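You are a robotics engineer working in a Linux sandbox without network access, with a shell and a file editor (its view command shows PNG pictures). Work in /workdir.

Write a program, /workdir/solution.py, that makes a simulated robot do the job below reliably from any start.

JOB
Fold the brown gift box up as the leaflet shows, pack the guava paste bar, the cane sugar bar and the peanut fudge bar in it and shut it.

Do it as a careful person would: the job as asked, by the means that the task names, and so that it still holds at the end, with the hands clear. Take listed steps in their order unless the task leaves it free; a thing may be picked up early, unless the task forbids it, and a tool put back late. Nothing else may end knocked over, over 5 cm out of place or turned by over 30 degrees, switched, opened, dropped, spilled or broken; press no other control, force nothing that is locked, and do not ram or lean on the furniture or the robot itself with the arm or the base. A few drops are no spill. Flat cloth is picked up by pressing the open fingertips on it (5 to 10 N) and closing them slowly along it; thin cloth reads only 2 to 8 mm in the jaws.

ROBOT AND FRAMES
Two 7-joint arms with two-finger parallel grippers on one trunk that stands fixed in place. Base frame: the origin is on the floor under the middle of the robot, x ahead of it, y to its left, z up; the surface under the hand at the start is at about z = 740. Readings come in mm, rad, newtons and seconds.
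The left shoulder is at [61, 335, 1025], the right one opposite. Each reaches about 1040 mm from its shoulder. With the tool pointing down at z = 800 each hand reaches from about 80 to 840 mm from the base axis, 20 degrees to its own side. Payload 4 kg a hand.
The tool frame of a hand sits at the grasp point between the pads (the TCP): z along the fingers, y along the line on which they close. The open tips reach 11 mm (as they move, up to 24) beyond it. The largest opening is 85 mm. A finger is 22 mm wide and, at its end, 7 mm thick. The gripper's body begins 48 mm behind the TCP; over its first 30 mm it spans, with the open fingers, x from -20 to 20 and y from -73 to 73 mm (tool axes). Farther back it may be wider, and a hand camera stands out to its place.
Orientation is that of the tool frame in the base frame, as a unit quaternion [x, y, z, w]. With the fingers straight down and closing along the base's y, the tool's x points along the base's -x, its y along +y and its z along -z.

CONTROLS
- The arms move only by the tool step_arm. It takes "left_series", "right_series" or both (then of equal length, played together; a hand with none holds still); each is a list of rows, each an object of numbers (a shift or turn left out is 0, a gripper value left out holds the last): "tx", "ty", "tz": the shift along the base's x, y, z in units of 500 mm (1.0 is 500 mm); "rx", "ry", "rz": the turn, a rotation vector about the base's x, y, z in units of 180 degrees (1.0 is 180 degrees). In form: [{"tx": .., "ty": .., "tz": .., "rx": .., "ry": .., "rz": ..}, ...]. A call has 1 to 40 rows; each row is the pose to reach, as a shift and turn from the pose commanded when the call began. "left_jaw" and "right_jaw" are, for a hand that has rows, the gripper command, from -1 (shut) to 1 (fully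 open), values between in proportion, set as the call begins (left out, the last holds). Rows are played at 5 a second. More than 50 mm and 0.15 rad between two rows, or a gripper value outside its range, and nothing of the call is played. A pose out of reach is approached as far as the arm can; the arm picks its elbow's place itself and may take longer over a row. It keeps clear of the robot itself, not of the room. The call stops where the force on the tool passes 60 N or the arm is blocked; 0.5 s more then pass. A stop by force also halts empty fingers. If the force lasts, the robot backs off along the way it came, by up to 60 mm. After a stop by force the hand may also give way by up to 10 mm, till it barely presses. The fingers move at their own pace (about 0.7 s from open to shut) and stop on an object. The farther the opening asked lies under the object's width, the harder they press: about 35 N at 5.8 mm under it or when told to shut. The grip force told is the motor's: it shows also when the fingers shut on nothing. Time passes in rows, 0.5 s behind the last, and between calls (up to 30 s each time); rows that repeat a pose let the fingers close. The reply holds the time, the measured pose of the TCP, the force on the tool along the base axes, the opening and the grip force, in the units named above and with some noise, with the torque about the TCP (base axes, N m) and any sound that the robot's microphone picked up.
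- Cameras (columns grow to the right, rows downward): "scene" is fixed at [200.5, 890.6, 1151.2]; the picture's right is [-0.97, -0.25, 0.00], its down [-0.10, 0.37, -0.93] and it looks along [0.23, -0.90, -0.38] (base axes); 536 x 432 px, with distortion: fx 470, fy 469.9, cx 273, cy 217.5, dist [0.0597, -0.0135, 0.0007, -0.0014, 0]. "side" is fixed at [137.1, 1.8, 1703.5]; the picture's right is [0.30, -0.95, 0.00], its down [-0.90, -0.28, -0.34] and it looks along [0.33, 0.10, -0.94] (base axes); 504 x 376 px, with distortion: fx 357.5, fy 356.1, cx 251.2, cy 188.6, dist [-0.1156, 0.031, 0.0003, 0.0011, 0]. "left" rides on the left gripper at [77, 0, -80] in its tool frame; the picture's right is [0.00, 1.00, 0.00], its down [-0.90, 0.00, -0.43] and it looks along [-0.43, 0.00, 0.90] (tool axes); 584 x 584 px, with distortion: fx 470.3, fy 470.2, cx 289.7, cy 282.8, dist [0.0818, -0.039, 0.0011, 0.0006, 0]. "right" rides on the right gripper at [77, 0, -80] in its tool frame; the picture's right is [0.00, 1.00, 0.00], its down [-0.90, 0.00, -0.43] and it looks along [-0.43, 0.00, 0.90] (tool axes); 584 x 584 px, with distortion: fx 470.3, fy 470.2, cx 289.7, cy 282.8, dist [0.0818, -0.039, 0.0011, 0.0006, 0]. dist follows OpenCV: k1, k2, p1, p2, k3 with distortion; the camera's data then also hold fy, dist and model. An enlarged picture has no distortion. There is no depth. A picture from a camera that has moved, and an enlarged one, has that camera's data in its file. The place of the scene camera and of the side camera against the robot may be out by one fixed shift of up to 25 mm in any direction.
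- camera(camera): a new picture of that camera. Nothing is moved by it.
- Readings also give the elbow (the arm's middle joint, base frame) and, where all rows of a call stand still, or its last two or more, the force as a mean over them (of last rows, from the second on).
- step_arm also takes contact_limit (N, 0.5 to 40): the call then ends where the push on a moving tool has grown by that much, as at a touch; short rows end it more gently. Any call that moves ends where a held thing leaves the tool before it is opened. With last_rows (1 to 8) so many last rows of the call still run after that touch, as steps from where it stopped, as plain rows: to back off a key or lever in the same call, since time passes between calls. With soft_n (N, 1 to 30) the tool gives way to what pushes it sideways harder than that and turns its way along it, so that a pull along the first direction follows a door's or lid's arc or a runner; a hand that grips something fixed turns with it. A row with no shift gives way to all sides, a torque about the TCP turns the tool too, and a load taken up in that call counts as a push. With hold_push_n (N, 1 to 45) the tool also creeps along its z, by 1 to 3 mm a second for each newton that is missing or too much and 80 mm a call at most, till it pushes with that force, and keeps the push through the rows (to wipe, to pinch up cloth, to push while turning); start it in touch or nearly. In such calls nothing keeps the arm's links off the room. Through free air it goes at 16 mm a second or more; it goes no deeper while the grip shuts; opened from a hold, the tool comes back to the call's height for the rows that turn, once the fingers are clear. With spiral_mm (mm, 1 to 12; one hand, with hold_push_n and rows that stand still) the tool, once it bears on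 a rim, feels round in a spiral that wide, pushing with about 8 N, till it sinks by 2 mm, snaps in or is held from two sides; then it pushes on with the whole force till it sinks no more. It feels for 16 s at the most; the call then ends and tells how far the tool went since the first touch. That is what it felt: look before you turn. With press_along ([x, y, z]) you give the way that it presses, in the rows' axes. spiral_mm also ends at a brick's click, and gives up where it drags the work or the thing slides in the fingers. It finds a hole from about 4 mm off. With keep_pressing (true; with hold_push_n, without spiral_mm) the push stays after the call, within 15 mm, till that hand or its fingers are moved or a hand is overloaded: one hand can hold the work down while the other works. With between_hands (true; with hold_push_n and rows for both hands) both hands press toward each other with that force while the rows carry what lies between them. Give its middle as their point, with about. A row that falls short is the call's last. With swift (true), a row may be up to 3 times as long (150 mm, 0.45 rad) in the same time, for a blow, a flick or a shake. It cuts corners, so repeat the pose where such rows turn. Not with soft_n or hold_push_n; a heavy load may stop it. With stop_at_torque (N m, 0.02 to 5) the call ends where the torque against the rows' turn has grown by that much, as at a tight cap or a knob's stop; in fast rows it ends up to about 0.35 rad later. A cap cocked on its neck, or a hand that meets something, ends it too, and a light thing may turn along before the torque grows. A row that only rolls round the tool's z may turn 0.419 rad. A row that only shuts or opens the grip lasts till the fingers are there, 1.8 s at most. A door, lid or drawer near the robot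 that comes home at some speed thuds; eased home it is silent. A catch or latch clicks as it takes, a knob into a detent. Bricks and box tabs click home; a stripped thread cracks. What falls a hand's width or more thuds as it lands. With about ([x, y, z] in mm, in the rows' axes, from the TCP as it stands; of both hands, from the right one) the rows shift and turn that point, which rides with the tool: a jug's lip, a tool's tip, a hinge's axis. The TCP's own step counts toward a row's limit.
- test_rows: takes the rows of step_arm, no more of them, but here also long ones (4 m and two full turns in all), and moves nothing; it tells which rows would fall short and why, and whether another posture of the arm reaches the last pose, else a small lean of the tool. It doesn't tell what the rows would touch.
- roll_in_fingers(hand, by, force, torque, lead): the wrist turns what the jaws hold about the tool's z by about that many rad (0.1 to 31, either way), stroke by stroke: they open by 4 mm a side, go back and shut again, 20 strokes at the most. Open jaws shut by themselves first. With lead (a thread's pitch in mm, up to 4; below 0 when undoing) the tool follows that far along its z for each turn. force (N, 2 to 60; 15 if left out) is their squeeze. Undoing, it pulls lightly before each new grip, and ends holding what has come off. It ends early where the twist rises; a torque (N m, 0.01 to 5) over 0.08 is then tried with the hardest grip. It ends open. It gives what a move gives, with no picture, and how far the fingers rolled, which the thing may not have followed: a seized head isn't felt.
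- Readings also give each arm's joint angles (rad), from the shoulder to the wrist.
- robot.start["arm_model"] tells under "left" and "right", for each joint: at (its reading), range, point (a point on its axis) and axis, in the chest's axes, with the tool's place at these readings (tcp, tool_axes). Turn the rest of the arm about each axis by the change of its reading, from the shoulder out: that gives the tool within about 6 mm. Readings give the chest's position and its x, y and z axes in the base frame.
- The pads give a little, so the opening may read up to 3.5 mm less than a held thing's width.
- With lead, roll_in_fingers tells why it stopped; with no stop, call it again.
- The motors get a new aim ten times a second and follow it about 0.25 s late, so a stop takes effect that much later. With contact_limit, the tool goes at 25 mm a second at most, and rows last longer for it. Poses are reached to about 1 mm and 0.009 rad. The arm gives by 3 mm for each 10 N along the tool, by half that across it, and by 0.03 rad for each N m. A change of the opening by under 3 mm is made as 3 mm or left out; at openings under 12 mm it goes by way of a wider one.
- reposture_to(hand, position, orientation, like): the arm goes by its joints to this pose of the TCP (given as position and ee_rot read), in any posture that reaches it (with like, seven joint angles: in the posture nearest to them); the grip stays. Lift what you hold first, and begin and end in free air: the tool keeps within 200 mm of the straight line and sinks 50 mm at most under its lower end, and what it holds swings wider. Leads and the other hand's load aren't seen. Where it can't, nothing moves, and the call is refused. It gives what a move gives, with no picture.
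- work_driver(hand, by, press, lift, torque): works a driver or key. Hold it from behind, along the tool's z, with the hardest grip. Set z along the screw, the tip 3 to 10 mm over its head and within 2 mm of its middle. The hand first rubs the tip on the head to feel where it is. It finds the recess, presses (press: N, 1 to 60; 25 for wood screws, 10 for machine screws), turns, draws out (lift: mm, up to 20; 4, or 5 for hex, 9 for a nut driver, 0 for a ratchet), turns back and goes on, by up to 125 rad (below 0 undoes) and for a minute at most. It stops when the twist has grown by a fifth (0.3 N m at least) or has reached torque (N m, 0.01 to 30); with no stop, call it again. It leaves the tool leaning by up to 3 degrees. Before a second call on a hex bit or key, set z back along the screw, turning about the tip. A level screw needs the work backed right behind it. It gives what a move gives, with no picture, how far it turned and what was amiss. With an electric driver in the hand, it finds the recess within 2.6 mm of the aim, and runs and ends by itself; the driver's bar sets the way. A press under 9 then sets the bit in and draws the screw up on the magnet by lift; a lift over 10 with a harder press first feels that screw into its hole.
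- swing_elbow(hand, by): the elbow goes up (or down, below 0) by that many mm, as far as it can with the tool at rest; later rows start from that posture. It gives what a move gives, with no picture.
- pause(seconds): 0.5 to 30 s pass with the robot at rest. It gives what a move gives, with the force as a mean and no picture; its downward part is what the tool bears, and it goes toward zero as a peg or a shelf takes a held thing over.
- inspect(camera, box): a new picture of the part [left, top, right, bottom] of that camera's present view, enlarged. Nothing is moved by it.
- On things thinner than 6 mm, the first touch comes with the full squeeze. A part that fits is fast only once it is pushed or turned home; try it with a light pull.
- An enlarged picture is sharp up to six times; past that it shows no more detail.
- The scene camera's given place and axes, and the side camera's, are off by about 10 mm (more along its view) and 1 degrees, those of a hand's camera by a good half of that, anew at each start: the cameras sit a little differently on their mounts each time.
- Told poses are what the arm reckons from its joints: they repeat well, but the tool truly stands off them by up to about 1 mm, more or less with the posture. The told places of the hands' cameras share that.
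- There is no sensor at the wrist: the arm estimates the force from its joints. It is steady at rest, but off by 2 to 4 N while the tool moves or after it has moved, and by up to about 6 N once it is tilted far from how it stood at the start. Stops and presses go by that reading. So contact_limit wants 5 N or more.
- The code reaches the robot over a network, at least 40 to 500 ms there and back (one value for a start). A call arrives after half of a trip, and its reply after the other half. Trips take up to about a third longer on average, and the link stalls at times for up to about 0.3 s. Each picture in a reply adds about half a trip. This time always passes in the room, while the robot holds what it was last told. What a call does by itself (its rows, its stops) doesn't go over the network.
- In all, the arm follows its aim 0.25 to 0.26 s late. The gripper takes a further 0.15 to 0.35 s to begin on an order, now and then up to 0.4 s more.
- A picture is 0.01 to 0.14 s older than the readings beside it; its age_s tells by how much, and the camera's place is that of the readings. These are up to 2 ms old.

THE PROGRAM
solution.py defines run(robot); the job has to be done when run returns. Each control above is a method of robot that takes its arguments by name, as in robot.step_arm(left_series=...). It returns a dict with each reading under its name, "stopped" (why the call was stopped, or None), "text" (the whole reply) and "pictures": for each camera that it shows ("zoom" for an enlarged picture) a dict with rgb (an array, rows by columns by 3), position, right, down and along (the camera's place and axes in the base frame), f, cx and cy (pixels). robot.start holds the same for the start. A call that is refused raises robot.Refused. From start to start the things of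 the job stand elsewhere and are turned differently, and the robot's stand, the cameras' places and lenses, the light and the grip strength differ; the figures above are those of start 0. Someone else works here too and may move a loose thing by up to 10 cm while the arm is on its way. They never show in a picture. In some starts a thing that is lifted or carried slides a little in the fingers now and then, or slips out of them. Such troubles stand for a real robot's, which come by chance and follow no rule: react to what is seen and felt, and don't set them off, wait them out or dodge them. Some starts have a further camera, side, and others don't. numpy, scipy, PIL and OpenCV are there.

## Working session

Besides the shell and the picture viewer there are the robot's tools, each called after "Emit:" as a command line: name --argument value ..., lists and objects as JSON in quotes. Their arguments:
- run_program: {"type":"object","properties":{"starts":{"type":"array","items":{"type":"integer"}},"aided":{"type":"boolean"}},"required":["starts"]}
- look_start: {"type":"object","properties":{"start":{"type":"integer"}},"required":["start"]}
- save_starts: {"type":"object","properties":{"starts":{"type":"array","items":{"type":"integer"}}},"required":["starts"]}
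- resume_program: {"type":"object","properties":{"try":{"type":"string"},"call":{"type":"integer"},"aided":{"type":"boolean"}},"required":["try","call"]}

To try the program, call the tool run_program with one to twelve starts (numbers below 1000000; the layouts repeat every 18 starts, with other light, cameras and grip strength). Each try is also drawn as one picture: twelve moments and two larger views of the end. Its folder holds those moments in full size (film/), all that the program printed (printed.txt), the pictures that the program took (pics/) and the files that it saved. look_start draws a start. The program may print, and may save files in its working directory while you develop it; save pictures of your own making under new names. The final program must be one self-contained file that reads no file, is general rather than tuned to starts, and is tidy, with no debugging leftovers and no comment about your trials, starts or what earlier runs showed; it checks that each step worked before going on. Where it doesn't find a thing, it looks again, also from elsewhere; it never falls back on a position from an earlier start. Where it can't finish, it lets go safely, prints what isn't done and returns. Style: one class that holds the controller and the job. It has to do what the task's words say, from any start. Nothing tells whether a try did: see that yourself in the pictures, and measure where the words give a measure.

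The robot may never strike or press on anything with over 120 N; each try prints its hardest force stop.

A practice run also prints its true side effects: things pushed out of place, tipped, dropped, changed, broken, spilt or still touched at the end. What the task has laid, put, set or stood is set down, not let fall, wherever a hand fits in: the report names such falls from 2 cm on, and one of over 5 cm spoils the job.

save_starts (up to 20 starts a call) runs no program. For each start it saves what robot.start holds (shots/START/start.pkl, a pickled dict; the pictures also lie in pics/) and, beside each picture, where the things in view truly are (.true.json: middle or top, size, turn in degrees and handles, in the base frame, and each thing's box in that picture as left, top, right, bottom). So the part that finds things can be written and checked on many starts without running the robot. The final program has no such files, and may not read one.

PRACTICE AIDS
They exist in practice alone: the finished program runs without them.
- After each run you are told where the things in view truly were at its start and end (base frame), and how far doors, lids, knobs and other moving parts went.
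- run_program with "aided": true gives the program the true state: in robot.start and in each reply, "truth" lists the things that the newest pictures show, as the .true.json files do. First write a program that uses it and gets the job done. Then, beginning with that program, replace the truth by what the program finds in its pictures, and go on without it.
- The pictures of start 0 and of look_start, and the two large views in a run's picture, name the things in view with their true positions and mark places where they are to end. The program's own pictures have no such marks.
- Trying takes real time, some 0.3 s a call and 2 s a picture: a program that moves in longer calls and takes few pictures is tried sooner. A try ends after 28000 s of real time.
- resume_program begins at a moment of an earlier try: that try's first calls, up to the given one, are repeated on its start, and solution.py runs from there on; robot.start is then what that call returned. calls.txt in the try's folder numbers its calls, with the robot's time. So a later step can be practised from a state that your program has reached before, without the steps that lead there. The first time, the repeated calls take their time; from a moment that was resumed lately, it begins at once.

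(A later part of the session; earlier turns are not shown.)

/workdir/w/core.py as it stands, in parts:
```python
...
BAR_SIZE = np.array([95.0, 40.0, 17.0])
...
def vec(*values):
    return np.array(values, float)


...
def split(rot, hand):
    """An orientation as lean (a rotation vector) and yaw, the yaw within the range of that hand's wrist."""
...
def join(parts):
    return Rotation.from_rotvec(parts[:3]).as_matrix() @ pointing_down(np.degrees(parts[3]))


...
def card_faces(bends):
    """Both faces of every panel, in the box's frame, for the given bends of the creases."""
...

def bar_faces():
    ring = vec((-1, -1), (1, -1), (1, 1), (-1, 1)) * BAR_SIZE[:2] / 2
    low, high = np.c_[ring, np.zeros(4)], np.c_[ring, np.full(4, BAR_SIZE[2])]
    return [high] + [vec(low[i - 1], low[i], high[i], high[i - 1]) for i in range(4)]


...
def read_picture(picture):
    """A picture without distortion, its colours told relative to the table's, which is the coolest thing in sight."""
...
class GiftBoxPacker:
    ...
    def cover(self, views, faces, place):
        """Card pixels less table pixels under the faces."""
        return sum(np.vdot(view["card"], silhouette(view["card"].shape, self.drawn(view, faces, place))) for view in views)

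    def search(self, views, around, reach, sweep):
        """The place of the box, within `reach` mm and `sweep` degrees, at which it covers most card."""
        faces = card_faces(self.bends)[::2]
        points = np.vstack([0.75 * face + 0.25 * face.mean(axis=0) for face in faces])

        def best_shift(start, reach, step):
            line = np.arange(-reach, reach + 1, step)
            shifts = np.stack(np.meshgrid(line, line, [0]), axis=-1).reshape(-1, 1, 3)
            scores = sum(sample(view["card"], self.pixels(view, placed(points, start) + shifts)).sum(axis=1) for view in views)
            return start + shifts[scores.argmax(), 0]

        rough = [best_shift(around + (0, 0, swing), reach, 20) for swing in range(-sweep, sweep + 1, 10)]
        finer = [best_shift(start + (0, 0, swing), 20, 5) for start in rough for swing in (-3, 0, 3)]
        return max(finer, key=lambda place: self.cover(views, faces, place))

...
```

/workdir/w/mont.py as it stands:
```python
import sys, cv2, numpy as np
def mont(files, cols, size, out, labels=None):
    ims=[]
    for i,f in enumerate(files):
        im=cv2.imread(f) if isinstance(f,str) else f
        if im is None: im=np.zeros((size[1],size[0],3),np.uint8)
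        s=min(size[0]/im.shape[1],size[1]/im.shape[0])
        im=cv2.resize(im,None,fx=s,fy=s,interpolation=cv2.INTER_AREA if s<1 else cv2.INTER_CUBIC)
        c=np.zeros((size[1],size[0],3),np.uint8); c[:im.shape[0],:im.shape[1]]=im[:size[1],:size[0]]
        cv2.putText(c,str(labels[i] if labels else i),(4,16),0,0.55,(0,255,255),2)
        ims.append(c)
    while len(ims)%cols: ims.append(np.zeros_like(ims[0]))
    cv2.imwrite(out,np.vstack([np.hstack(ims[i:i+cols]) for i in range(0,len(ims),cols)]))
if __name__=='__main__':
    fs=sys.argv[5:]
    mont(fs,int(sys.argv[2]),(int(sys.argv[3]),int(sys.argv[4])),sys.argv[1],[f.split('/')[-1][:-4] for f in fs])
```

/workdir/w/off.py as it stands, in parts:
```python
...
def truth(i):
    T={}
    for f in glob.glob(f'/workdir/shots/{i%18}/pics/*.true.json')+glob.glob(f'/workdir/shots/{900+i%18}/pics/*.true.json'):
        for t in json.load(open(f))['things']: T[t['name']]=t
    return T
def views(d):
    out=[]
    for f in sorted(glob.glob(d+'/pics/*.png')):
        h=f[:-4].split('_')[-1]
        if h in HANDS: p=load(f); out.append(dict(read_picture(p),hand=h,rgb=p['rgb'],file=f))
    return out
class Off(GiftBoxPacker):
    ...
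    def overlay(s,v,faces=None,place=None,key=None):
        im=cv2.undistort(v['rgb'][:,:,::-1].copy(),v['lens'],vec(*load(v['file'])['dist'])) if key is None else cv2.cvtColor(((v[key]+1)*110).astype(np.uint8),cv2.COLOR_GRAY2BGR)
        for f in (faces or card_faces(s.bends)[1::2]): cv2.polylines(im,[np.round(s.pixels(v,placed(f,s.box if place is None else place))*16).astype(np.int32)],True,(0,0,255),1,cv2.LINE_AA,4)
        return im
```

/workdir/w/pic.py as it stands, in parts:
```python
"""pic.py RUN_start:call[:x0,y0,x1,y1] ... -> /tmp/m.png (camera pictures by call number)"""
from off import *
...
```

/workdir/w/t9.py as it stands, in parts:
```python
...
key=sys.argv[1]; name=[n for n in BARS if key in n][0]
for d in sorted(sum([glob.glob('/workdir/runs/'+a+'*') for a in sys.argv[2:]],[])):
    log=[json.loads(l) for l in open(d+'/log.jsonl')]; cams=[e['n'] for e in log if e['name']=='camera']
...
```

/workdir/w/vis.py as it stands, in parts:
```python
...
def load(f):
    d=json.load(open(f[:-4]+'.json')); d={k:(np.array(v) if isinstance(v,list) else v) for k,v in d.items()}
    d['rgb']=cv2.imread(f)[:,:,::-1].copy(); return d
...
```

```bash
cd /workdir && sed -n '/== 5 /,/== 11/p' runs/051_start929/marks.txt | head -120
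```

```text
== 5 fold_ears right call 268 t752
[270] confirm 16473 16473 
[272] pinched 1.9 [-39,-56,32] f[-1,-1,2] o2 box-1-1+0/+0 bw=87 fw=90
[277] ear [55,39,37] f[12,0,28] o0 box-2+3+0/+1 bw=63 rbe=134 rfe=4
[278] released [156,20,30] f[-2,0,0] o0 box+1+3+0/+0 rbe=75 rfe=-1
[281] ear [55,-30,34] f[0,1,-1] o0 box+2+2+0/+0 lbe=-6 rfe=160
[282] released [157,-20,29] f[0,-2,-1] o0 box+1+3+0/+0 rfe=96
[294] fit 0.83 fw=87
     at [458.0,-2.0,-89.0] err +0.4 -0.2 +0.7 bw 62/63 rfe 90/96 rbe 84/75
== 6 fold_ears left call 294 t846
[296] confirm 30813 30313 
[298] pinched 1.9 [39,-56,31] f[0,-2,0] o2 box-1-1+0/+0 bw=64 fw=90 lid=-0
[303] ear [-54,40,22] f[-1,6,2] o0 box-2-1+0/+0 bw=69 lbe=155
[304] released [-157,20,29] f[0,1,1] o0 box-2+0+0/+0 lbe=92
[307] ear [-56,-29,34] f[-1,2,1] o0 box-2-1+0/+0 lfe=149
[308] released [-157,-20,29] f[1,1,1] o0 box-1+0+0/+0 lfe=89
[320] fit 0.86 fw=87
     at [455.0,1.0,-89.0] err +1.3 -0.1 +0.7 bw 69/69 lfe 90/89 lbe 92/92 rfe 90/96 rbe 84/75
== 7 crease_side right call 320 t934
[322] confirm 28007 27570 
[324] pinched 1.9 [39,-55,31] f[-2,-1,2] o2 box-1+0+0/+0 fw=90
[327] rolled [93,-55,63] f[-2,-2,1] o2 box+46+1+81/+0 t60 bw=70 rfe=95 riw=1 row=58 rwt=2
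[328] level [38,-55,32] f[0,1,3] o2 box-1+1+0/+0 row=29
[339] fit 0.83 fw=87
     at [456.0,-0.0,-90.0] err +1.0 +0.2 +0.3 bw 70/71 row 27/29 rfe 90/95 rbe 84/76
== 8 crease_side left call 339 t978
[341] confirm 18494 16719 
[343] pinched 1.9 [-38,-56,32] f[0,1,0] o2 box-1+3+0/-0 fw=90
[346] rolled [-92,-56,67] f[1,4,8] o2 box-45+0+78/-1 t60 bw=72 lbe=92 lfe=88 low=60 lwt=1
[347] level [-38,-55,33] f[0,-1,5] o2 box-1+2+0/+0 low=30
[358] fit 0.85 fw=87
     at [458.0,2.0,-90.0] err +0.4 +0.6 +0.1 bw 73/72 low 30/30 rfe 90/95 rbe 84/76
== 9 fold_side right call 358 t1022
[360] confirm 18462 16807 
[362] pinched 1.9 [-38,-56,32] f[0,1,2] o2 box-0+2+0/-0 fw=90
[365] behind [25,117,50] f[0,0,-1] o0 box-3+3+0/+0 
[366] wall [25,54,50] f[1,2,-1] o0 box-3-1+0/+0 bw=92 fw=91 row=0
[367] wall [199,130,129] f[1,-1,-1] o0 box-3+3+0/+0 bw=88 fw=90
[381] fit 0.88 fw=87 row=10
     at [458.0,0.0,-89.0] err -0.1 +0.8 +0.6 bw 88/88 row 15/10 rwt -4/1 riw -4/1 rfe 90/95 rbe 84/75
[383] confirm 18882 18674 
[385] pinched 1.9 [-39,-56,32] f[0,1,2] o2 box-1+2+0/+0 bw=87 fw=90
[389] comb [170,-6,85] f[1,-1,2] o0 box-1+3+0/+0 bw=85 riw=30 row=27 rwt=17
[391] comb [78,-5,70] f[1,-1,1] o63 box+0+3+0/+0 rbe=90 riw=32 row=90 rwt=12
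[392] squeeze [66,-6,58] f[-1,-2,1] o63 box+0+3+0/+0 riw=46 rwt=24
[393] squeeze [66,-5,49] f[0,0,0] o58 box+0+3+0/+0 riw=66
[394] squeeze [67,-6,40] f[1,-1,0] o52 box+0+3+0/+0 bw=79 riw=87
[395] squeeze [73,-6,32] f[-2,1,1] o40 box+0+3+0/+0 rbe=89 riw=110 row=89 rwt=22
[396] squeeze [77,-6,20] f[-1,1,3] o33 box+0+3+0/+0 riw=124 row=90 rwt=25
[400] squeeze 6.4 7.2 [90,40,22] f[-2,0,1] o6 box+2+5+1/+0 bw=81 rfe=90 riw=126 rwt=54 STOP stopped in row 4 (right hand): the held thing left the tool;
[402] free [79,40,95] f[0,0,0] o26 box+1+5+0/+0 rbe=80 riw=75 row=51 rwt=27
[404] touch [87,3,71] f[1,0,2] o0 box+0+5+0/+0 riw=90 row=38 rwt=29
[405] press 10 [87,3,70] f[0,-1,9] o0 box+0+5+0/+0 
[406] press 16 [86,3,69] f[0,-1,16] o0 box+0+5+0/+0 rbe=86 row=39
[407] press 24 [83,3,68] f[-2,-3,23] o0 box+0+6+0/+0 rbe=92 riw=91 row=41
[420] fit 0.88 bw=83 fw=87 rbe=80 riw=75 rwt=27
     at [460.0,-1.0,-90.0] err +0.9 +0.2 +0.5 row 38/41 rwt 51/27 riw 73/75
[426] FAILED 
== 9 fold_side right call 426 t1185
[434] fit 0.85 
     at [460.0,-1.0,-90.0] err +0.9 -0.1 +0.4 rwt 51/27
[436] confirm 14324 14474 
[438] pinched 1.9 [-39,-56,32] f[2,-1,1] o2 box-1+3+0/+1 fw=90
[441] behind [26,119,50] f[2,-2,-2] o0 box-1+1+0/+0 
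[442] wall [26,54,51] f[1,2,0] o0 box-2-1+1/+0 t1 bw=92 fw=91 rbe=88
[443] wall [199,130,129] f[0,-2,-1] o0 box-1+1+0/+0 bw=88 fw=90
[457] fit 0.87 bw=87 fw=87 rbe=83
     at [457.0,-0.0,-90.0] err +0.5 -0.5 +0.4 bw 86/87 rwt 51/27
[459] confirm 13085 13182 
[461] pinched 1.9 [-38,-56,31] f[1,1,1] o2 box-0+2+0/-0 fw=90
[465] comb [170,-6,85] f[-2,-1,-2] o0 box-1+2+0/+0 
[467] comb [79,-5,71] f[1,0,3] o66 box-3+2+0/+0 rbe=86 rfe=93 riw=73 row=63 rwt=41
[468] squeeze [66,-5,60] f[0,1,4] o68 box-2+2+0/+0 rbe=87 row=73
[469] squeeze [66,-5,51] f[0,0,5] o64 box-2+2+0/+0 riw=76 row=78 rwt=39
[470] squeeze [67,-5,42] f[0,0,4] o60 box-1+2+0/+0 bw=86 rbe=89 riw=78 row=82
[471] squeeze [72,-5,35] f[0,-2,5] o49 box-1+2+0/+0 riw=90 row=89 rwt=44
[472] squeeze [75,-5,24] f[0,-2,7] o57 box-1+2+0/+0 rfe=89 riw=95 row=88 rwt=49
[475] squeeze 69.1 2.4 [83,38,30] f[-11,-4,13] o69 box+1+5+1/+1 t1 riw=105 rwt=41
[476] harder 69.1 1.9 [84,38,29] f[-10,-4,13] o69 box+1+5+1/+0 t1 
[479] free [80,40,95] f[0,1,1] o27 box-2+2+0/+0 rbe=83 riw=75 row=48 rwt=27 STOP stopped in row 2 (right hand): the held thing left the tool;
[481] touch [88,3,69] f[1,0,2] o0 box-2+2+0/+0 rbe=80 riw=90 row=39 rwt=29
[482] press 10 [87,3,68] f[0,-1,10] o0 box-1+2+0/+0 rbe=82
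[483] press 16 [86,3,68] f[0,-2,15] o0 box-1+2+0/+0 rbe=86 riw=91
[484] press 24 [85,4,66] f[1,-4,25] o0 box-1+2+0/+0 rbe=90 row=40
[497] fit 0.82 fw=87 rbe=82 riw=75 rwt=27
     at [457.0,1.0,-90.0] err +0.3 -0.3 +0.1 row 38/40 rwt 68/27 riw 89/75
[503] FAILED 
== 9 fold_side right call 503 t1374
[511] fit 0.80 
     at [457.0,1.0,-90.0] err +0.3 -0.3 +0.1 rwt 67/27 riw 89/75
[513] confirm 13098 12910 
[515] pinched 1.9 [-39,-57,31] f[0,1,1] o2 box-0+1+0/-0 fw=90
[519] comb [169,-6,85] f[-2,-2,-1] o0 box+0+2+0/+0 
[521] comb [78,-5,71] f[1,-1,4] o66 box-3+2+0/+0 rbe=92 rfe=93 riw=73 row=63 rwt=40
[522] squeeze [66,-5,60] f[-1,1,4] o68 box-2+2+0/+0 rbe=87 row=73
[523] squeeze [66,-5,51] f[-1,0,5] o65 box-1+2+0/+0 riw=76 row=77 rwt=39
[524] squeeze [66,-5,42] f[0,-2,5] o60 box-1+2+0/+0 rbe=88 riw=77 row=83
[525] squeeze [72,-5,35] f[-2,-2,6] o48 box-1+2+0/+0 riw=90 row=89 rwt=44
[526] squeeze [74,-5,24] f[-1,-1,7] o58 box-1+2+0/+0 rfe=89 riw=95 row=88 rwt=49
[529] squeeze 70.1 2.7 [84,38,29] f[-9,-3,12] o70 box+2+4+1/+0 t1 riw=105 rwt=41
[530] harder 69.6 3.0 [84,38,29] f[-8,-3,12] o70 box+2+4+1/+0 t1 
[533] free [80,40,95] f[-1,-1,0] o26 box-1+1+0/+0 rbe=83 riw=75 row=51 rwt=27 STOP stopped in row 2 (right hand): the held thing left the tool;
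[535] touch [88,3,70] f[-1,0,2] o0 box+0+1+0/+0 rbe=82 riw=90 row=38 rwt=30
[536] press 10 [87,3,68] f[-1,0,11] o0 box+0+1+0/+0 rbe=83
[537] press 16 [86,3,67] f[-1,-1,16] o0 box+0+1+0/+0 rbe=86
[538] press 24 [85,4,67] f[-2,-3,24] o0 box+0+2+0/+0 rbe=90 riw=92 row=40
[551] fit 0.85 fw=87 rbe=82 riw=75 row=42 rwt=27
     at [455.0,0.0,-90.0] err -0.0 -0.6 -0.3 row 40/42 rwt 46/27 riw 76/75
[557] FAILED 
== 9 fold_side right call 557 t1510
[565] fit 0.79 
     at [455.0,-0.0,-90.0] err +0.2 -0.8 -0.3 rwt 47/27
[567] confirm 13263 13328 
[569] pinched 1.9 [-39,-56,32] f[0,0,1] o2 box-0+2+0/-1 bw=85 fw=90
[572] behind [25,118,50] f[0,-1,-2] o0 box-3+1+0/+0 
[573] wall [25,53,51] f[3,2,1] o0 box-3-1+0/+0 bw=92 fw=91 rbe=88
[574] wall [199,130,130] f[0,-2,-1] o0 box-3+1+0/+0 bw=88 fw=90 low=29
[588] fit 0.85 bw=87 fw=87 rbe=84
     at [457.0,0.0,-90.0] err +1.0 -0.2 +0.0 bw 86/87 rwt 48/27
[590] confirm 12881 12483 
```

```bash
cd /workdir && for d in runs/04[6-9]* runs/051*; do echo -n "${d:5} "; grep -E "^\[[0-9]+\] ear " $d/marks.txt | sed -E 's/^\[[0-9]+\] ear //; s/ o0//; s/ box[^ ]*//' | awk 'NR==1||NR==3' | tr '\n' '|'; echo; done; sed -n '/== 4 /,/== 5/p' runs/051_start929/marks.txt
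```

```text
046_start907 [54,40,22] f[0,1,3] bw=68 rbe=152|[54,40,23] f[2,-1,3] bw=65 rbe=145 rfe=108|
046_start909 [54,40,22] f[2,2,4] bw=68 rbe=153|[56,41,23] f[5,1,4] rbe=151 rfe=126|
046_start912 [54,40,22] f[2,0,2] bw=68 rbe=153|[55,40,24] f[6,-2,2] bw=32 rbe=129 rfe=109|
046_start916 [54,40,22] f[1,0,-1] bw=69 rbe=154|[-54,40,22] f[-1,1,0] bw=68 lbe=153|
047_start918 [61,41,37] f[20,-1,34] t16 bw=79 fw=106 rbe=118 rfe=4 rw=21|[-53,41,23] f[-1,2,2] bw=63 lbe=150|
047_start919 [54,40,22] f[-1,0,2] bw=67 lid=7 rbe=153 rw=11|[-54,40,22] f[3,2,0] bw=69 lbe=152 lid=9|
047_start920 [54,40,22] f[0,0,3] bw=65 lid=8 rbe=151 rw=6|[-54,40,21] f[-1,-1,0] bw=70 lbe=155|
047_start923 [54,40,22] f[0,2,-2] bw=70 rbe=154|[-54,40,21] f[-2,1,1] bw=68 lbe=152|
048_start923 
049_start919 [53,39,23] f[-2,2,4] bw=68 rbe=154|[-54,39,21] f[4,1,1] bw=67 lbe=152|
049_start921 [53,39,23] f[-1,3,1] bw=68 rbe=153|[-54,40,21] f[-3,2,1] lbe=152|
049_start922 [54,39,22] f[1,5,3] bw=66 rbe=151|[-54,39,22] f[-1,1,2] lbe=153|
049_start924 [54,40,22] f[-3,1,0] bw=69 rbe=154|[-54,40,23] f[0,1,0] bw=68 lbe=153 lfe=-1|
049_start926 [53,39,22] f[2,4,3] bw=67 rbe=152|[-55,40,22] f[0,4,0] bw=66 lbe=151|
051_start928 [54,40,21] f[0,3,0] bw=68 rbe=154|[-53,40,22] f[-2,2,4] bw=63 lbe=151|
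051_start929 [55,39,37] f[12,0,28] bw=63 rbe=134 rfe=4|[-54,40,22] f[-1,6,2] bw=69 lbe=155|
051_start931 [54,40,22] f[-1,0,-1] bw=69 rbe=152|[-53,40,22] f[2,2,-1] lbe=155|
051_start932 
051_start933 [53,40,21] f[0,3,0] bw=71 rbe=154|[-54,40,22] f[-2,1,2] bw=68 lbe=151|
051_start935 [53,40,23] f[0,4,-2] bw=69 rbe=154|[-54,39,22] f[-2,2,0] bw=68 lbe=152|
== 4 raise_back_wall  call 246 t670
[249] confirm 13750 13133 
[254] behind [-25,115,18] f[0,0,1] o0 box-1+1+0/+0 bw=52
[256] overbent [-25,13,27] f[0,2,3] o0 box-1+0+0/+0 bw=149 lbe=-20 rbe=-20
[257] released [-26,112,47] f[0,0,-1] o0 box-1+0+0/+0 bw=89 lbe=-8 rbe=-8
[268] fit 0.88 
     at [530.0,57.0,-178.0] err +0.2 -0.4 -0.0 bw 88/88 lid 2/1 lbe -1/-8 rbe 1/-8
== 5 fold_ears right call 268 t752
```

```bash
cd /workdir && python3 - <<'E'
import json,numpy as np
for e in map(json.loads,open('runs/051_start929/log.jsonl')):
    if 268<=e['n']<=282:
        r=e['r']; T={t['name']:t for t in r.get('truth') or []}
        print(e['n'],e['name'],len(e['k'].get('right_series',[])),r.get('time'),r.get('right_position'),r.get('right_wrist_force'),r.get('left_wrist_force'),r.get('stopped'),e['extra'][:3],r.get('right_joint angles'),r.get('right_elbow'))
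        if e['n'] in (274,275,276): print('   ',{n.replace('brown gift box ',''):t.get('now') for n,t in T.items() if 'now' in t})
E
ls runs/051_start929 runs/051_start929/film | head -40
```

```text
268 reposture_to 0 752.0 [430.1, -420.2, 1059.6] [0.1, -0.9, 0.2] [0.8, -0.4, 1.1] None [] [-0.227, 0.178, 0.019, 1.618, -0.003, 1.347, -1.323] [131.1, -352.0, 1439.2]
269 step_arm 0 756.9 [430.1, -420.2, 1059.6] [-0.4, -1.3, 1.4] [0.6, 0.2, 0.9] None [] [-0.227, 0.178, 0.019, 1.616, -0.003, 1.347, -1.323] [132.2, -351.9, 1439.0]
270 camera 0 None None None None None ['taken'] None None
271 step_arm 0 760.4 [430.1, -420.2, 1059.6] [-0.4, -1.3, 1.4] [1.4, -0.1, 1.9] None [] [-0.227, 0.178, 0.019, 1.616, -0.003, 1.347, -1.323] [131.0, -352.0, 1438.9]
272 step_arm 0 761.9 [430.1, -420.2, 1059.6] [-0.4, -1.2, 1.4] [1.4, 0.7, 1.7] None [] [-0.227, 0.178, 0.019, 1.616, -0.003, 1.347, -1.323] [131.0, -352.0, 1438.9]
273 step_arm 0 767.8 [430.1, -420.2, 1059.6] [-0.6, -1.0, 1.5] [2.4, 1.6, 0.7] None [] [-0.227, 0.178, 0.019, 1.616, -0.003, 1.347, -1.323] [131.9, -351.9, 1438.9]
274 step_arm 11 771.5 [546.6, -180.5, 780.4] [-0.5, 0.9, 0.3] [2.6, 1.8, 0.6] None [] [-0.284, 0.925, -0.286, 1.703, -0.723, 0.75, -0.88] [380.0, -430.0, 1279.1]
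    {'front wall': 89.9, 'left front ear': -0.8, 'right back ear': -8.1, 'right inner wall': 0.3, 'right wall top': -0.3, 'left outer wall': 0.5, 'right outer wall': 0.1, 'right lid wing': 0.1, 'back wall': 86.5, 'left wall top': 0.0, 'left back ear': -8.1}
275 step_arm 3 772.9 [536.0, -147.7, 776.0] [-1.7, 0.6, -1.0] [2.6, 1.7, 0.6] None [] [-0.241, 0.925, -0.316, 1.751, -0.764, 0.674, -0.878] [384.0, -415.0, 1280.0]
    {'right back ear': -6.2, 'front wall': 89.9, 'left front ear': -0.8, 'right wall top': -0.3, 'right outer wall': 0.1, 'right inner wall': 0.3, 'right lid wing': 0.1, 'left outer wall': 0.5, 'back wall': 86.5, 'left wall top': 0.0, 'left back ear': -8.1}
276 step_arm 18 777.7 [484.0, -78.0, 789.9] [-1.6, -13.5, 27.7] [2.5, 3.6, 2.0] None [] [-0.38, 1.192, -1.143, 2.316, -0.698, -0.82, -0.84] [418.1, -482.1, 1186.0]
    {'right back ear': 133.7, 'front wall': 90.2, 'left front ear': -0.8, 'right outer wall': 0.1, 'right front ear': 3.5, 'back wall': 63.0, 'right wall top': 0.1, 'right lid wing': 0.1, 'left outer wall': 0.5, 'right inner wall': 0.5, 'lid': 0.4}
277 pause 0 792.4 [484.3, -75.9, 789.7] [-0.1, -11.7, 27.5] [1.9, 6.2, 3.2] None [] [-0.375, 1.194, -1.143, 2.314, -0.7, -0.824, -0.845] [418.8, -481.0, 1184.9]
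278 step_arm 9 795.4 [474.5, -180.0, 781.1] [0.2, 2.1, 0.5] [0.1, 0.5, 0.2] None [] [-0.323, 0.85, -0.295, 1.957, -0.866, 0.641, -0.682] [356.9, -434.9, 1304.0]
279 step_arm 7 797.7 [373.0, -147.3, 775.5] [0.3, -0.1, -0.6] [0.1, 0.3, 0.3] None [] [-0.466, 0.88, -0.569, 2.292, -1.19, 0.288, -0.326] [344.9, -479.8, 1296.0]
280 step_arm 18 802.0 [425.4, -70.3, 796.1] [0.5, -0.1, -1.0] [-0.2, 0.7, 0.2] None [] [0.675, 0.635, 0.236, 1.943, -0.565, 0.565, -1.587] [258.9, -178.1, 1363.0]
281 pause 0 816.7 [425.4, -70.4, 796.1] [0.6, 0.1, -0.7] [-0.1, 0.3, 0.0] None [] [0.675, 0.635, 0.236, 1.943, -0.565, 0.565, -1.585] [258.9, -178.1, 1363.0]
282 step_arm 10 819.5 [434.8, -180.7, 780.8] [-1.7, 0.4, -1.1] [-0.2, 0.0, -0.5] None [] [-0.363, 0.824, -0.323, 2.087, -0.946, 0.571, -0.555] [345.1, -443.9, 1312.0]
runs/051_start929:
calls.txt
film
film.png
log.jsonl
marks.txt
measures.pkl
pics
printed.txt
solution.py
state0.pkl
state1.pkl
state2.pkl
state3.pkl
state4.pkl
state5.pkl
state6.pkl
state7.pkl
state8.pkl
state9.pkl

runs/051_start929/film:
00_0s.png
01_61s.png
02_133s.png
03_200s.png
04_299s.png
05_429s.png
06_660s.png
07_908s.png
08_1120s.png
09_1309s.png
10_1609s.png
11_1835s.png
```

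```bash
cd /workdir && python3 - <<'E'
import json,numpy as np,collections,glob
c=collections.defaultdict(list)
for d in ['runs/051_start935','runs/051_start933','runs/053_start932','runs/054_start932']:
    jaw={'left':85,'right':85}
    for e in map(json.loads,open(d+'/log.jsonl')):
        r=e['r']
        for h in jaw:
            if h+'_jaw' in e['k']: jaw[h]=round((e['k'][h+'_jaw']+1)*42.5,1)
            if h+'_gripper_force' in r: c[jaw[h]].append(r[h+'_gripper_force'])
for k in sorted(c):
    v=np.array(c[k])
    if len(v)>8: print(k,len(v),np.percentile(v,[0,5,25,50,75,95,100]).round(1),(v==0).mean().round(2))
E
cd w; python3 t9.py sugar 051 049 | cut -c1-130 | head -20;  python3 t9.py peanut 051 049 | cut -c1-130 | head -20
```

```text
0.0 532 [14.7 18.2 19.1 20.6 25.5 26.  26.7] 0.0
32.7 15 [1.7 2.3 3.6 4.4 7.2 8.  8.3] 0.0
33.0 33 [0.  0.  0.1 0.4 0.7 1.2 1.4] 0.12
34.0 43 [0.  0.  0.  0.1 1.2 2.2 2.5] 0.35
35.0 21 [0.8 0.8 1.  1.2 1.4 1.9 2.8] 0.0
35.5 21 [0.2 0.4 0.6 0.8 0.9 1.3 1.4] 0.0
36.0 205 [0.  0.  0.  0.1 0.2 1.  1.7] 0.31
36.5 81 [0.  0.  0.  0.1 0.6 1.3 1.8] 0.26
37.0 81 [0.  0.  0.  0.1 1.  1.8 1.9] 0.31
37.4 47 [ 0.   0.1  3.7 17.7 18.8 19.1 19.2] 0.02
37.5 81 [0.3 0.6 0.9 1.2 1.4 1.8 2.6] 0.0
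38.0 38 [0.1 0.4 0.8 1.2 1.4 1.5 1.8] 0.0
39.6 30 [0.  0.  0.  0.  0.1 0.2 0.2] 0.53
40.0 48 [0.  0.  0.  0.1 0.1 0.3 0.8] 0.4
40.1 30 [0.  0.  0.  0.1 0.1 0.2 0.7] 0.4
40.6 30 [0.  0.  0.1 0.1 0.1 0.2 0.2] 0.23
41.0 30 [0.  0.  0.  0.1 0.1 0.1 0.2] 0.4
46.0 83 [0.  0.  0.  0.  0.1 0.2 0.2] 0.52
50.0 172 [0.  0.  0.  0.1 0.1 0.1 0.2] 0.45
56.3 18 [0.  0.  0.  0.1 0.1 0.1 0.1] 0.33
57.5 18 [0.  0.  0.  0.  0.1 0.1 0.1] 0.56
57.7 9 [0.  0.  0.  0.1 0.2 0.2 0.2] 0.44
60.0 103 [0.  0.  0.  0.1 0.1 0.2 0.8] 0.46
62.0 12 [0.  0.  0.1 0.2 0.4 0.8 1.1] 0.25
85 2038 [0.  0.  0.  0.1 0.1 0.3 4. ] 0.44
049_919 52 l w39.5 l93 c38.0:40.0/17.7 40.0/18.0 40.0/17.5 40.0/17.7
049_919 398 l w39.6 l93 c38.0:40.0/17.4 40.0/17.2 37.6/0.0!
049_919 433 l w39.1 l95 
049_919 470 l w39.0 l95 
049_921 52 l w39.6 l95 c38.0:39.9/18.4 39.9/18.3 39.9/18.8 39.9/17.6
049_921 385 l w39.4 l92 c38.0:39.9/17.6 39.9/18.0 39.9/18.4 39.9/18.4
049_922 40 l w39.8 l93 c38.0:40.0/18.4 40.0/18.9 40.0/19.1 40.0/18.4
049_922 383 l w39.7 l93 c38.0:40.0/19.0 40.0/19.1 40.0/19.0 40.0/18.7
049_924 404 l w39.8 l93 c38.0:39.9/3.3 39.9/3.4 38.4/0.1!
049_924 439 l w39.9 l94 c38.0:39.9/3.4 39.9/3.2 39.9/3.2 39.9/3.4
049_926 52 l w39.5 l93 c38.0:40.9/17.5 40.9/17.5 40.9/17.5 40.9/17.9
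049_926 397 l w39.7 l95 c38.0:40.0/17.7 40.0/17.6 40.0/17.9 40.0/17.5
051_931 53 l w39.8 l92 c37.4:40.2/19.7 40.2/19.0 40.2/19.4 40.2/18.7
051_931 483 l w39.7 l93 c37.4:40.2/17.7 40.2/17.3 40.2/17.4 40.2/17.4 40.2/17.2
051_933 86 l w39.8 l94 c37.4:40.0/18.4 40.0/18.7 40.0/18.3 40.0/18.5
051_933 436 l w39.8 l94 c37.4:40.0/18.0 40.0/17.7 40.0/18.6 37.7/0.0!
051_933 494 l w39.8 l93 c37.4:40.0/18.6 40.0/18.5 40.0/18.1 40.0/18.3 40.0/18.6
051_935 52 l w39.8 l95 c37.4:40.0/19.0 40.0/18.8 36.3/0.1!
051_935 423 l w39.9 l94 c37.4:40.0/18.9 36.3/0.1!
051_935 462 l w39.8 l93 c37.4:40.0/19.1 40.0/18.8 37.5/0.1!
049_919 64 r w39.8 l93 c37.4:38.7/5.3 38.7/4.8 38.7/4.7 38.7/4.8
049_921 404 r w39.1 l93 c37.4:38.8/3.8 38.8/2.9 38.8/4.2 38.8/3.5
049_922 52 r w39.2 l93 c37.4:38.7/3.7 38.7/4.1 38.7/3.5 38.7/3.2
049_922 103 r w39.2 l93 c37.4:39.3/3.9 38.7/3.6 38.7/3.0 38.7/3.3
049_922 402 r w39.3 l93 c37.4:39.3/4.0 38.7/3.0 38.7/3.3 38.7/3.5
049_924 56 r w39.3 l93 c37.4:39.1/3.5 39.1/3.6 39.1/3.3 39.1/3.6
049_924 458 r w39.3 l93 c37.4:39.5/3.1 39.1/4.3 39.1/3.7 39.1/3.7
049_926 64 r w39.3 l93 c37.4:38.9/3.3 38.9/3.5 38.9/3.1 38.9/3.4
049_926 416 r w39.4 l93 c37.4:38.9/3.1 38.9/3.4 38.9/3.4 38.9/3.3
051_928 85 r w39.2 l93 c37.4:38.8/5.5 38.8/5.1 38.8/4.5 38.8/5.0
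051_929 138 r w39.3 l92 c37.4:38.7/3.6 38.7/3.8 38.7/3.3 38.7/3.6
051_931 65 r w39.6 l93 c37.4:38.6/4.0 38.6/4.2 38.6/4.1 38.6/4.2
051_931 519 r w39.7 l93 c37.4:38.6/4.4 38.6/3.8 37.1/0.0!
051_931 586 r w39.2 l93 c37.4:38.6/4.0 38.6/3.0 38.6/4.1 38.6/3.8 38.6/3.9
051_933 98 r w40.1 l94 c37.4:38.8/4.5 38.8/4.5 38.8/4.3 38.8/4.0
051_933 546 r w39.5 l93 c37.4:38.4/5.8 38.4/5.4 38.4/5.5 38.4/5.7 38.4/6.0
051_935 84 r w39.4 l93 c37.4:38.9/3.9 38.9/3.6 38.9/2.8 38.9/3.6
051_935 595 r w39.5 l93 c37.4:38.9/3.3 38.9/3.3 38.9/3.8 38.9/3.2 38.9/3.3
```

```bash
cd /workdir && sed -n '1,/== 2 /p' runs/051_start929/marks.txt | cut -c1-200 | head -30; cd w; cat > t12.py <<'E'
from off import *
d=glob.glob('/workdir/runs/'+sys.argv[1].replace('_','_start'))[0]
V=[v for v in views(d) if not v['file'].split('/')[-1].startswith('000')][:8]
s=Off(); T=truth(int(sys.argv[1].split('_')[1]))['brown gift box']; print(T['centre'],T['yaw'])
t=time.time(); b=s.search(V,vec(520,0,-180),320,180); print(b,time.time()-t)
faces=card_faces({})[::2]; tp=vec(*T['centre'][:2],T['yaw'])
print(s.cover(V,faces,b),s.cover(V,faces,tp))
s.box=b
mont([s.overlay(v,key='card') for v in V],4,(400,400),'/tmp/m.png')
E
python3 t12.py 051_929
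```

```text
== 0 survey  call 0 t0
[38] calib [627.4,-25.1,-345.7,12.1,-0.1,0.8,-0.8,-1.5,-1.3,23.6,31.7,-8.9,4.3,-2.3,-1.5] 0.06 
[44] FAILED 
== 0 survey  call 44 t135
[81] calib [628.1,-26.9,-348.1,19.2,2.4,-4.4,-0.3,-2.3,-0.5,18.9,29.2,-13.4,3.9,-1.5,0.2] 0.06 
[87] FAILED 
== 0 survey  call 87 t246
[124] calib [565.7,-19.3,-14.9,-5.1,-1.9,1.3,-0.5,-0.0,0.4,-0.0,-1.5,-3.4,0.2,0.1,-1.0] 0.90 
[124] bar guava paste bar [462.4,335.0,176.4] 0.72 
     err -2.6 -0.0 +0.4
[124] bar cane sugar bar [704.1,322.1,160.0] 0.93 
     err -0.9 +0.1 +0.0
[124] bar peanut fudge bar [466.3,-196.9,150.6] 0.56 
     err +0.3 -1.9 -0.4
== 1 raise_front_wall  call 124 t347
[126] bar guava paste bar [464.1,332.1,-3.5] 0.67 
     err -0.9 -2.9 +0.5
[129] grip 7.3 3.6 [-193,313,4] f[1,1,4] o34 box+0+0+0/-0 
[130] bar 3.8 [-193,313,30] f[2,2,-1] o34 box+0+0+0/-0 held[-7,-1,19] t0 
[131] carried [-225,416,30] f[0,1,-1] o34 box+0+0+0/-0 held[-7,-2,19] t0 
[132] down [-225,415,4] f[1,1,2] o34 box+0+0+0/-0 held[-7,-2,19] t0 
[138] bar peanut fudge bar [465.7,-194.6,151.9] 0.56 
     err -0.3 +0.4 +0.9
[141] grip 2.6 3.6 [-57,-194,4] f[-1,0,-1] o39 box+0+0+0/-0 
[142] bar 3.8 [-57,-195,30] f[-1,0,0] o39 box+0+0+0/-0 held[-6,0,19] t0 
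[143] carried [153,-305,30] f[1,1,1] o39 box+0+0+0/-0 held[-6,0,19] t0 
[144] down [154,-304,3] f[0,0,2] o39 box+0+0+0/-0 held[-6,0,19] t0 
[150] confirm 18600 18364 
[163] fit 0.91 
     at [471.0,44.0,-121.0] err +1.2 +0.0 +0.5
[566.0, -19.0, 741.0] -15.0
[ 630.  -25. -350.] 4.791612148284912
131085.78 174014.8
```

View /tmp/m.png

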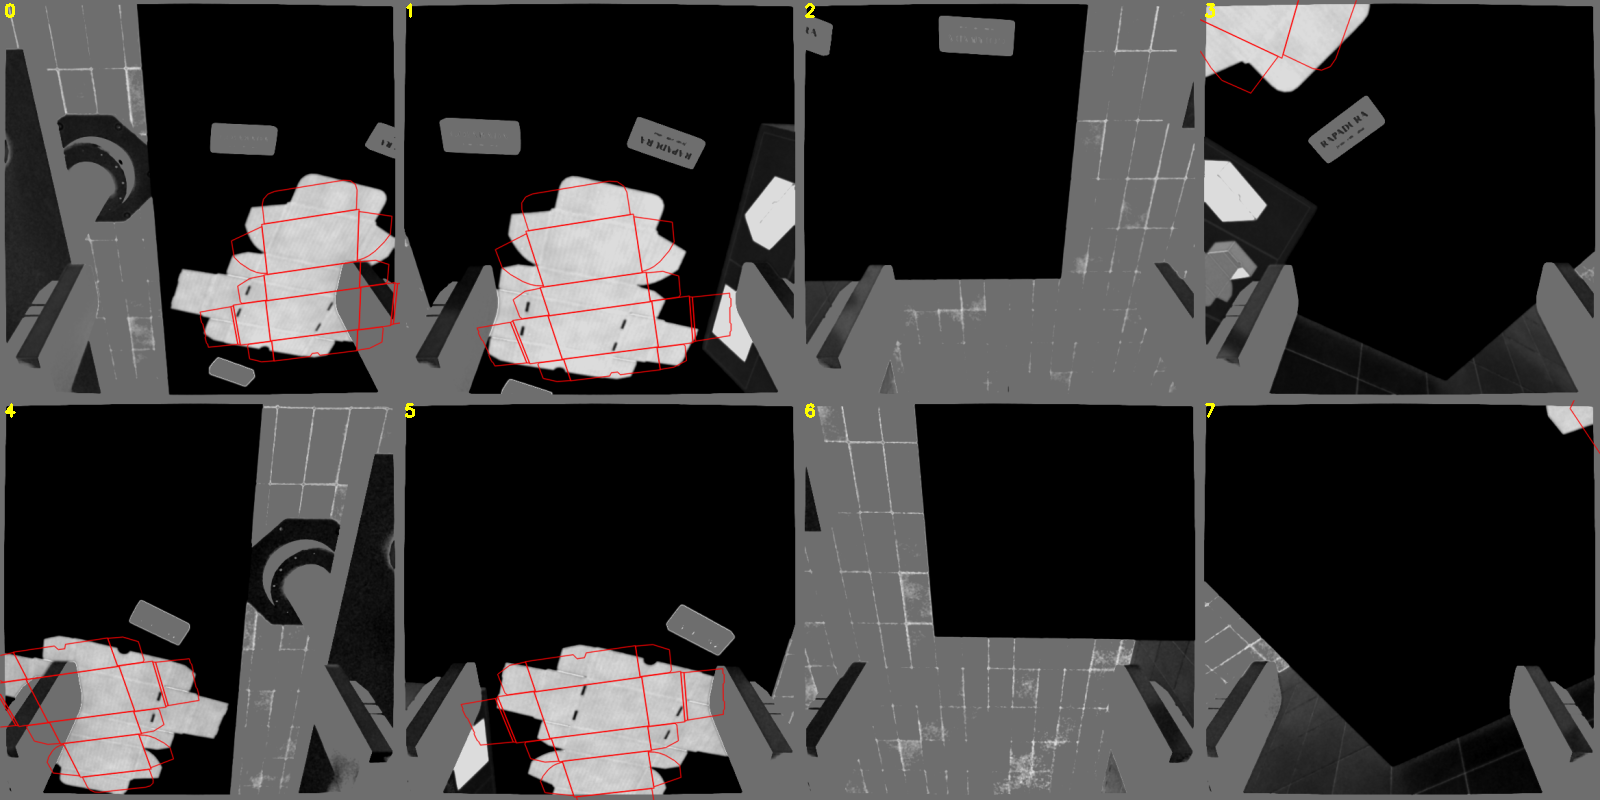

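```bash
cd /workdir/w && cp core.py core_v7.py && python3 - <<'E'
s=open('core.py').read()
s=s.replace('''def bar_faces():
    ring = vec((-1, -1), (1, -1), (1, 1), (-1, 1)) * BAR_SIZE[:2] / 2
''','''def scatter(faces, count):
    """Points spread evenly over the faces."""
    fans = vec(*[(face[0], face[i - 1], face[i]) for face in faces for i in range(2, len(face))])
    areas = np.linalg.norm(np.cross(fans[:, 1] - fans[:, 0], fans[:, 2] - fans[:, 0]), axis=1)
    chosen = fans[np.searchsorted(np.cumsum(areas) / areas.sum(), (np.arange(count) + 0.5) / count)]
    return np.einsum("ij,ijk->ik", np.random.default_rng(0).dirichlet((1, 1, 1), count), chosen)


def bar_faces(width=BAR_SIZE[1]):
    ring = vec((-1, -1), (1, -1), (1, 1), (-1, 1)) * (BAR_SIZE[0], width) / 2
''')
s=s.replace('''        points = np.vstack([0.75 * face + 0.25 * face.mean(axis=0) for face in faces])
''','''        points = scatter(faces, 300)
''')
open('core.py','w').write(s)
E
cat > t13.py <<'E'
from off import *
from multiprocessing import Pool
def one(d):
    fs=[f for f in sorted(glob.glob(d+'/pics/*.png')) if not f.split('/')[-1].startswith('000')][:8]
    if len(fs)<8: return
    V=[dict(read_picture(load(f)),hand=f[:-4].split('_')[-1]) for f in fs]
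    s=Off(); T=truth(int(d.split('start')[1]))['brown gift box']
    t=time.time(); b=s.search(V,vec(520,0,-180),320,180); faces=card_faces({})[::2]; tp=vec(*T['centre'][:2],T['yaw'])
    return '%s %.0f %.0f %.0f r%.2f'%(d[-12:].replace('start',''),*(b-tp)[:2],(b[2]-tp[2]+180)%360-180,s.cover(V,faces,b)/s.cover(V,faces,tp))
ds=sorted(sum([glob.glob('/workdir/runs/%s_*'%a) for a in ('045','047','049','051')],[]))
with Pool(2) as p: print(' | '.join(filter(None,p.map(one,ds))))
E
time OMP_NUM_THREADS=1 python3 t13.py
```

```text
045_902 3 7 1 r1.02 | 045_907 -5 -2 -1 r1.01 | 045_909 0 5 1 r1.02 | 045_910 7 -4 -1 r1.01 | 045_911 -6 4 -2 r0.99 | 045_912 -3 -4 -1 r0.99 | 045_913 5 4 -2 r0.98 | 045_914 6 8 -2 r0.99 | 045_915 3 -10 2 r0.97 | 045_916 -3 4 -2 r0.99 | 045_917 0 13 -2 r1.00 | 047_918 -1 4 1 r1.01 | 047_919 2 -7 -1 r1.01 | 047_920 3 2 1 r0.99 | 047_923 7 0 0 r0.99 | 049_919 2 -7 -1 r1.01 | 049_921 2 -9 0 r1.00 | 049_922 1 1 1 r1.00 | 049_924 6 1 -1 r1.01 | 049_926 1 -1 -2 r0.97 | 051_928 2 -9 -1 r1.01 | 051_929 4 4 -2 r1.00 | 051_931 5 -6 1 r0.99 | 051_932 6 -7 -2 r1.03 | 051_933 3 0 -1 r0.99 | 051_935 10 3 1 r0.99
real	3m9.786s
user	5m28.654s
sys	0m22.104s
```

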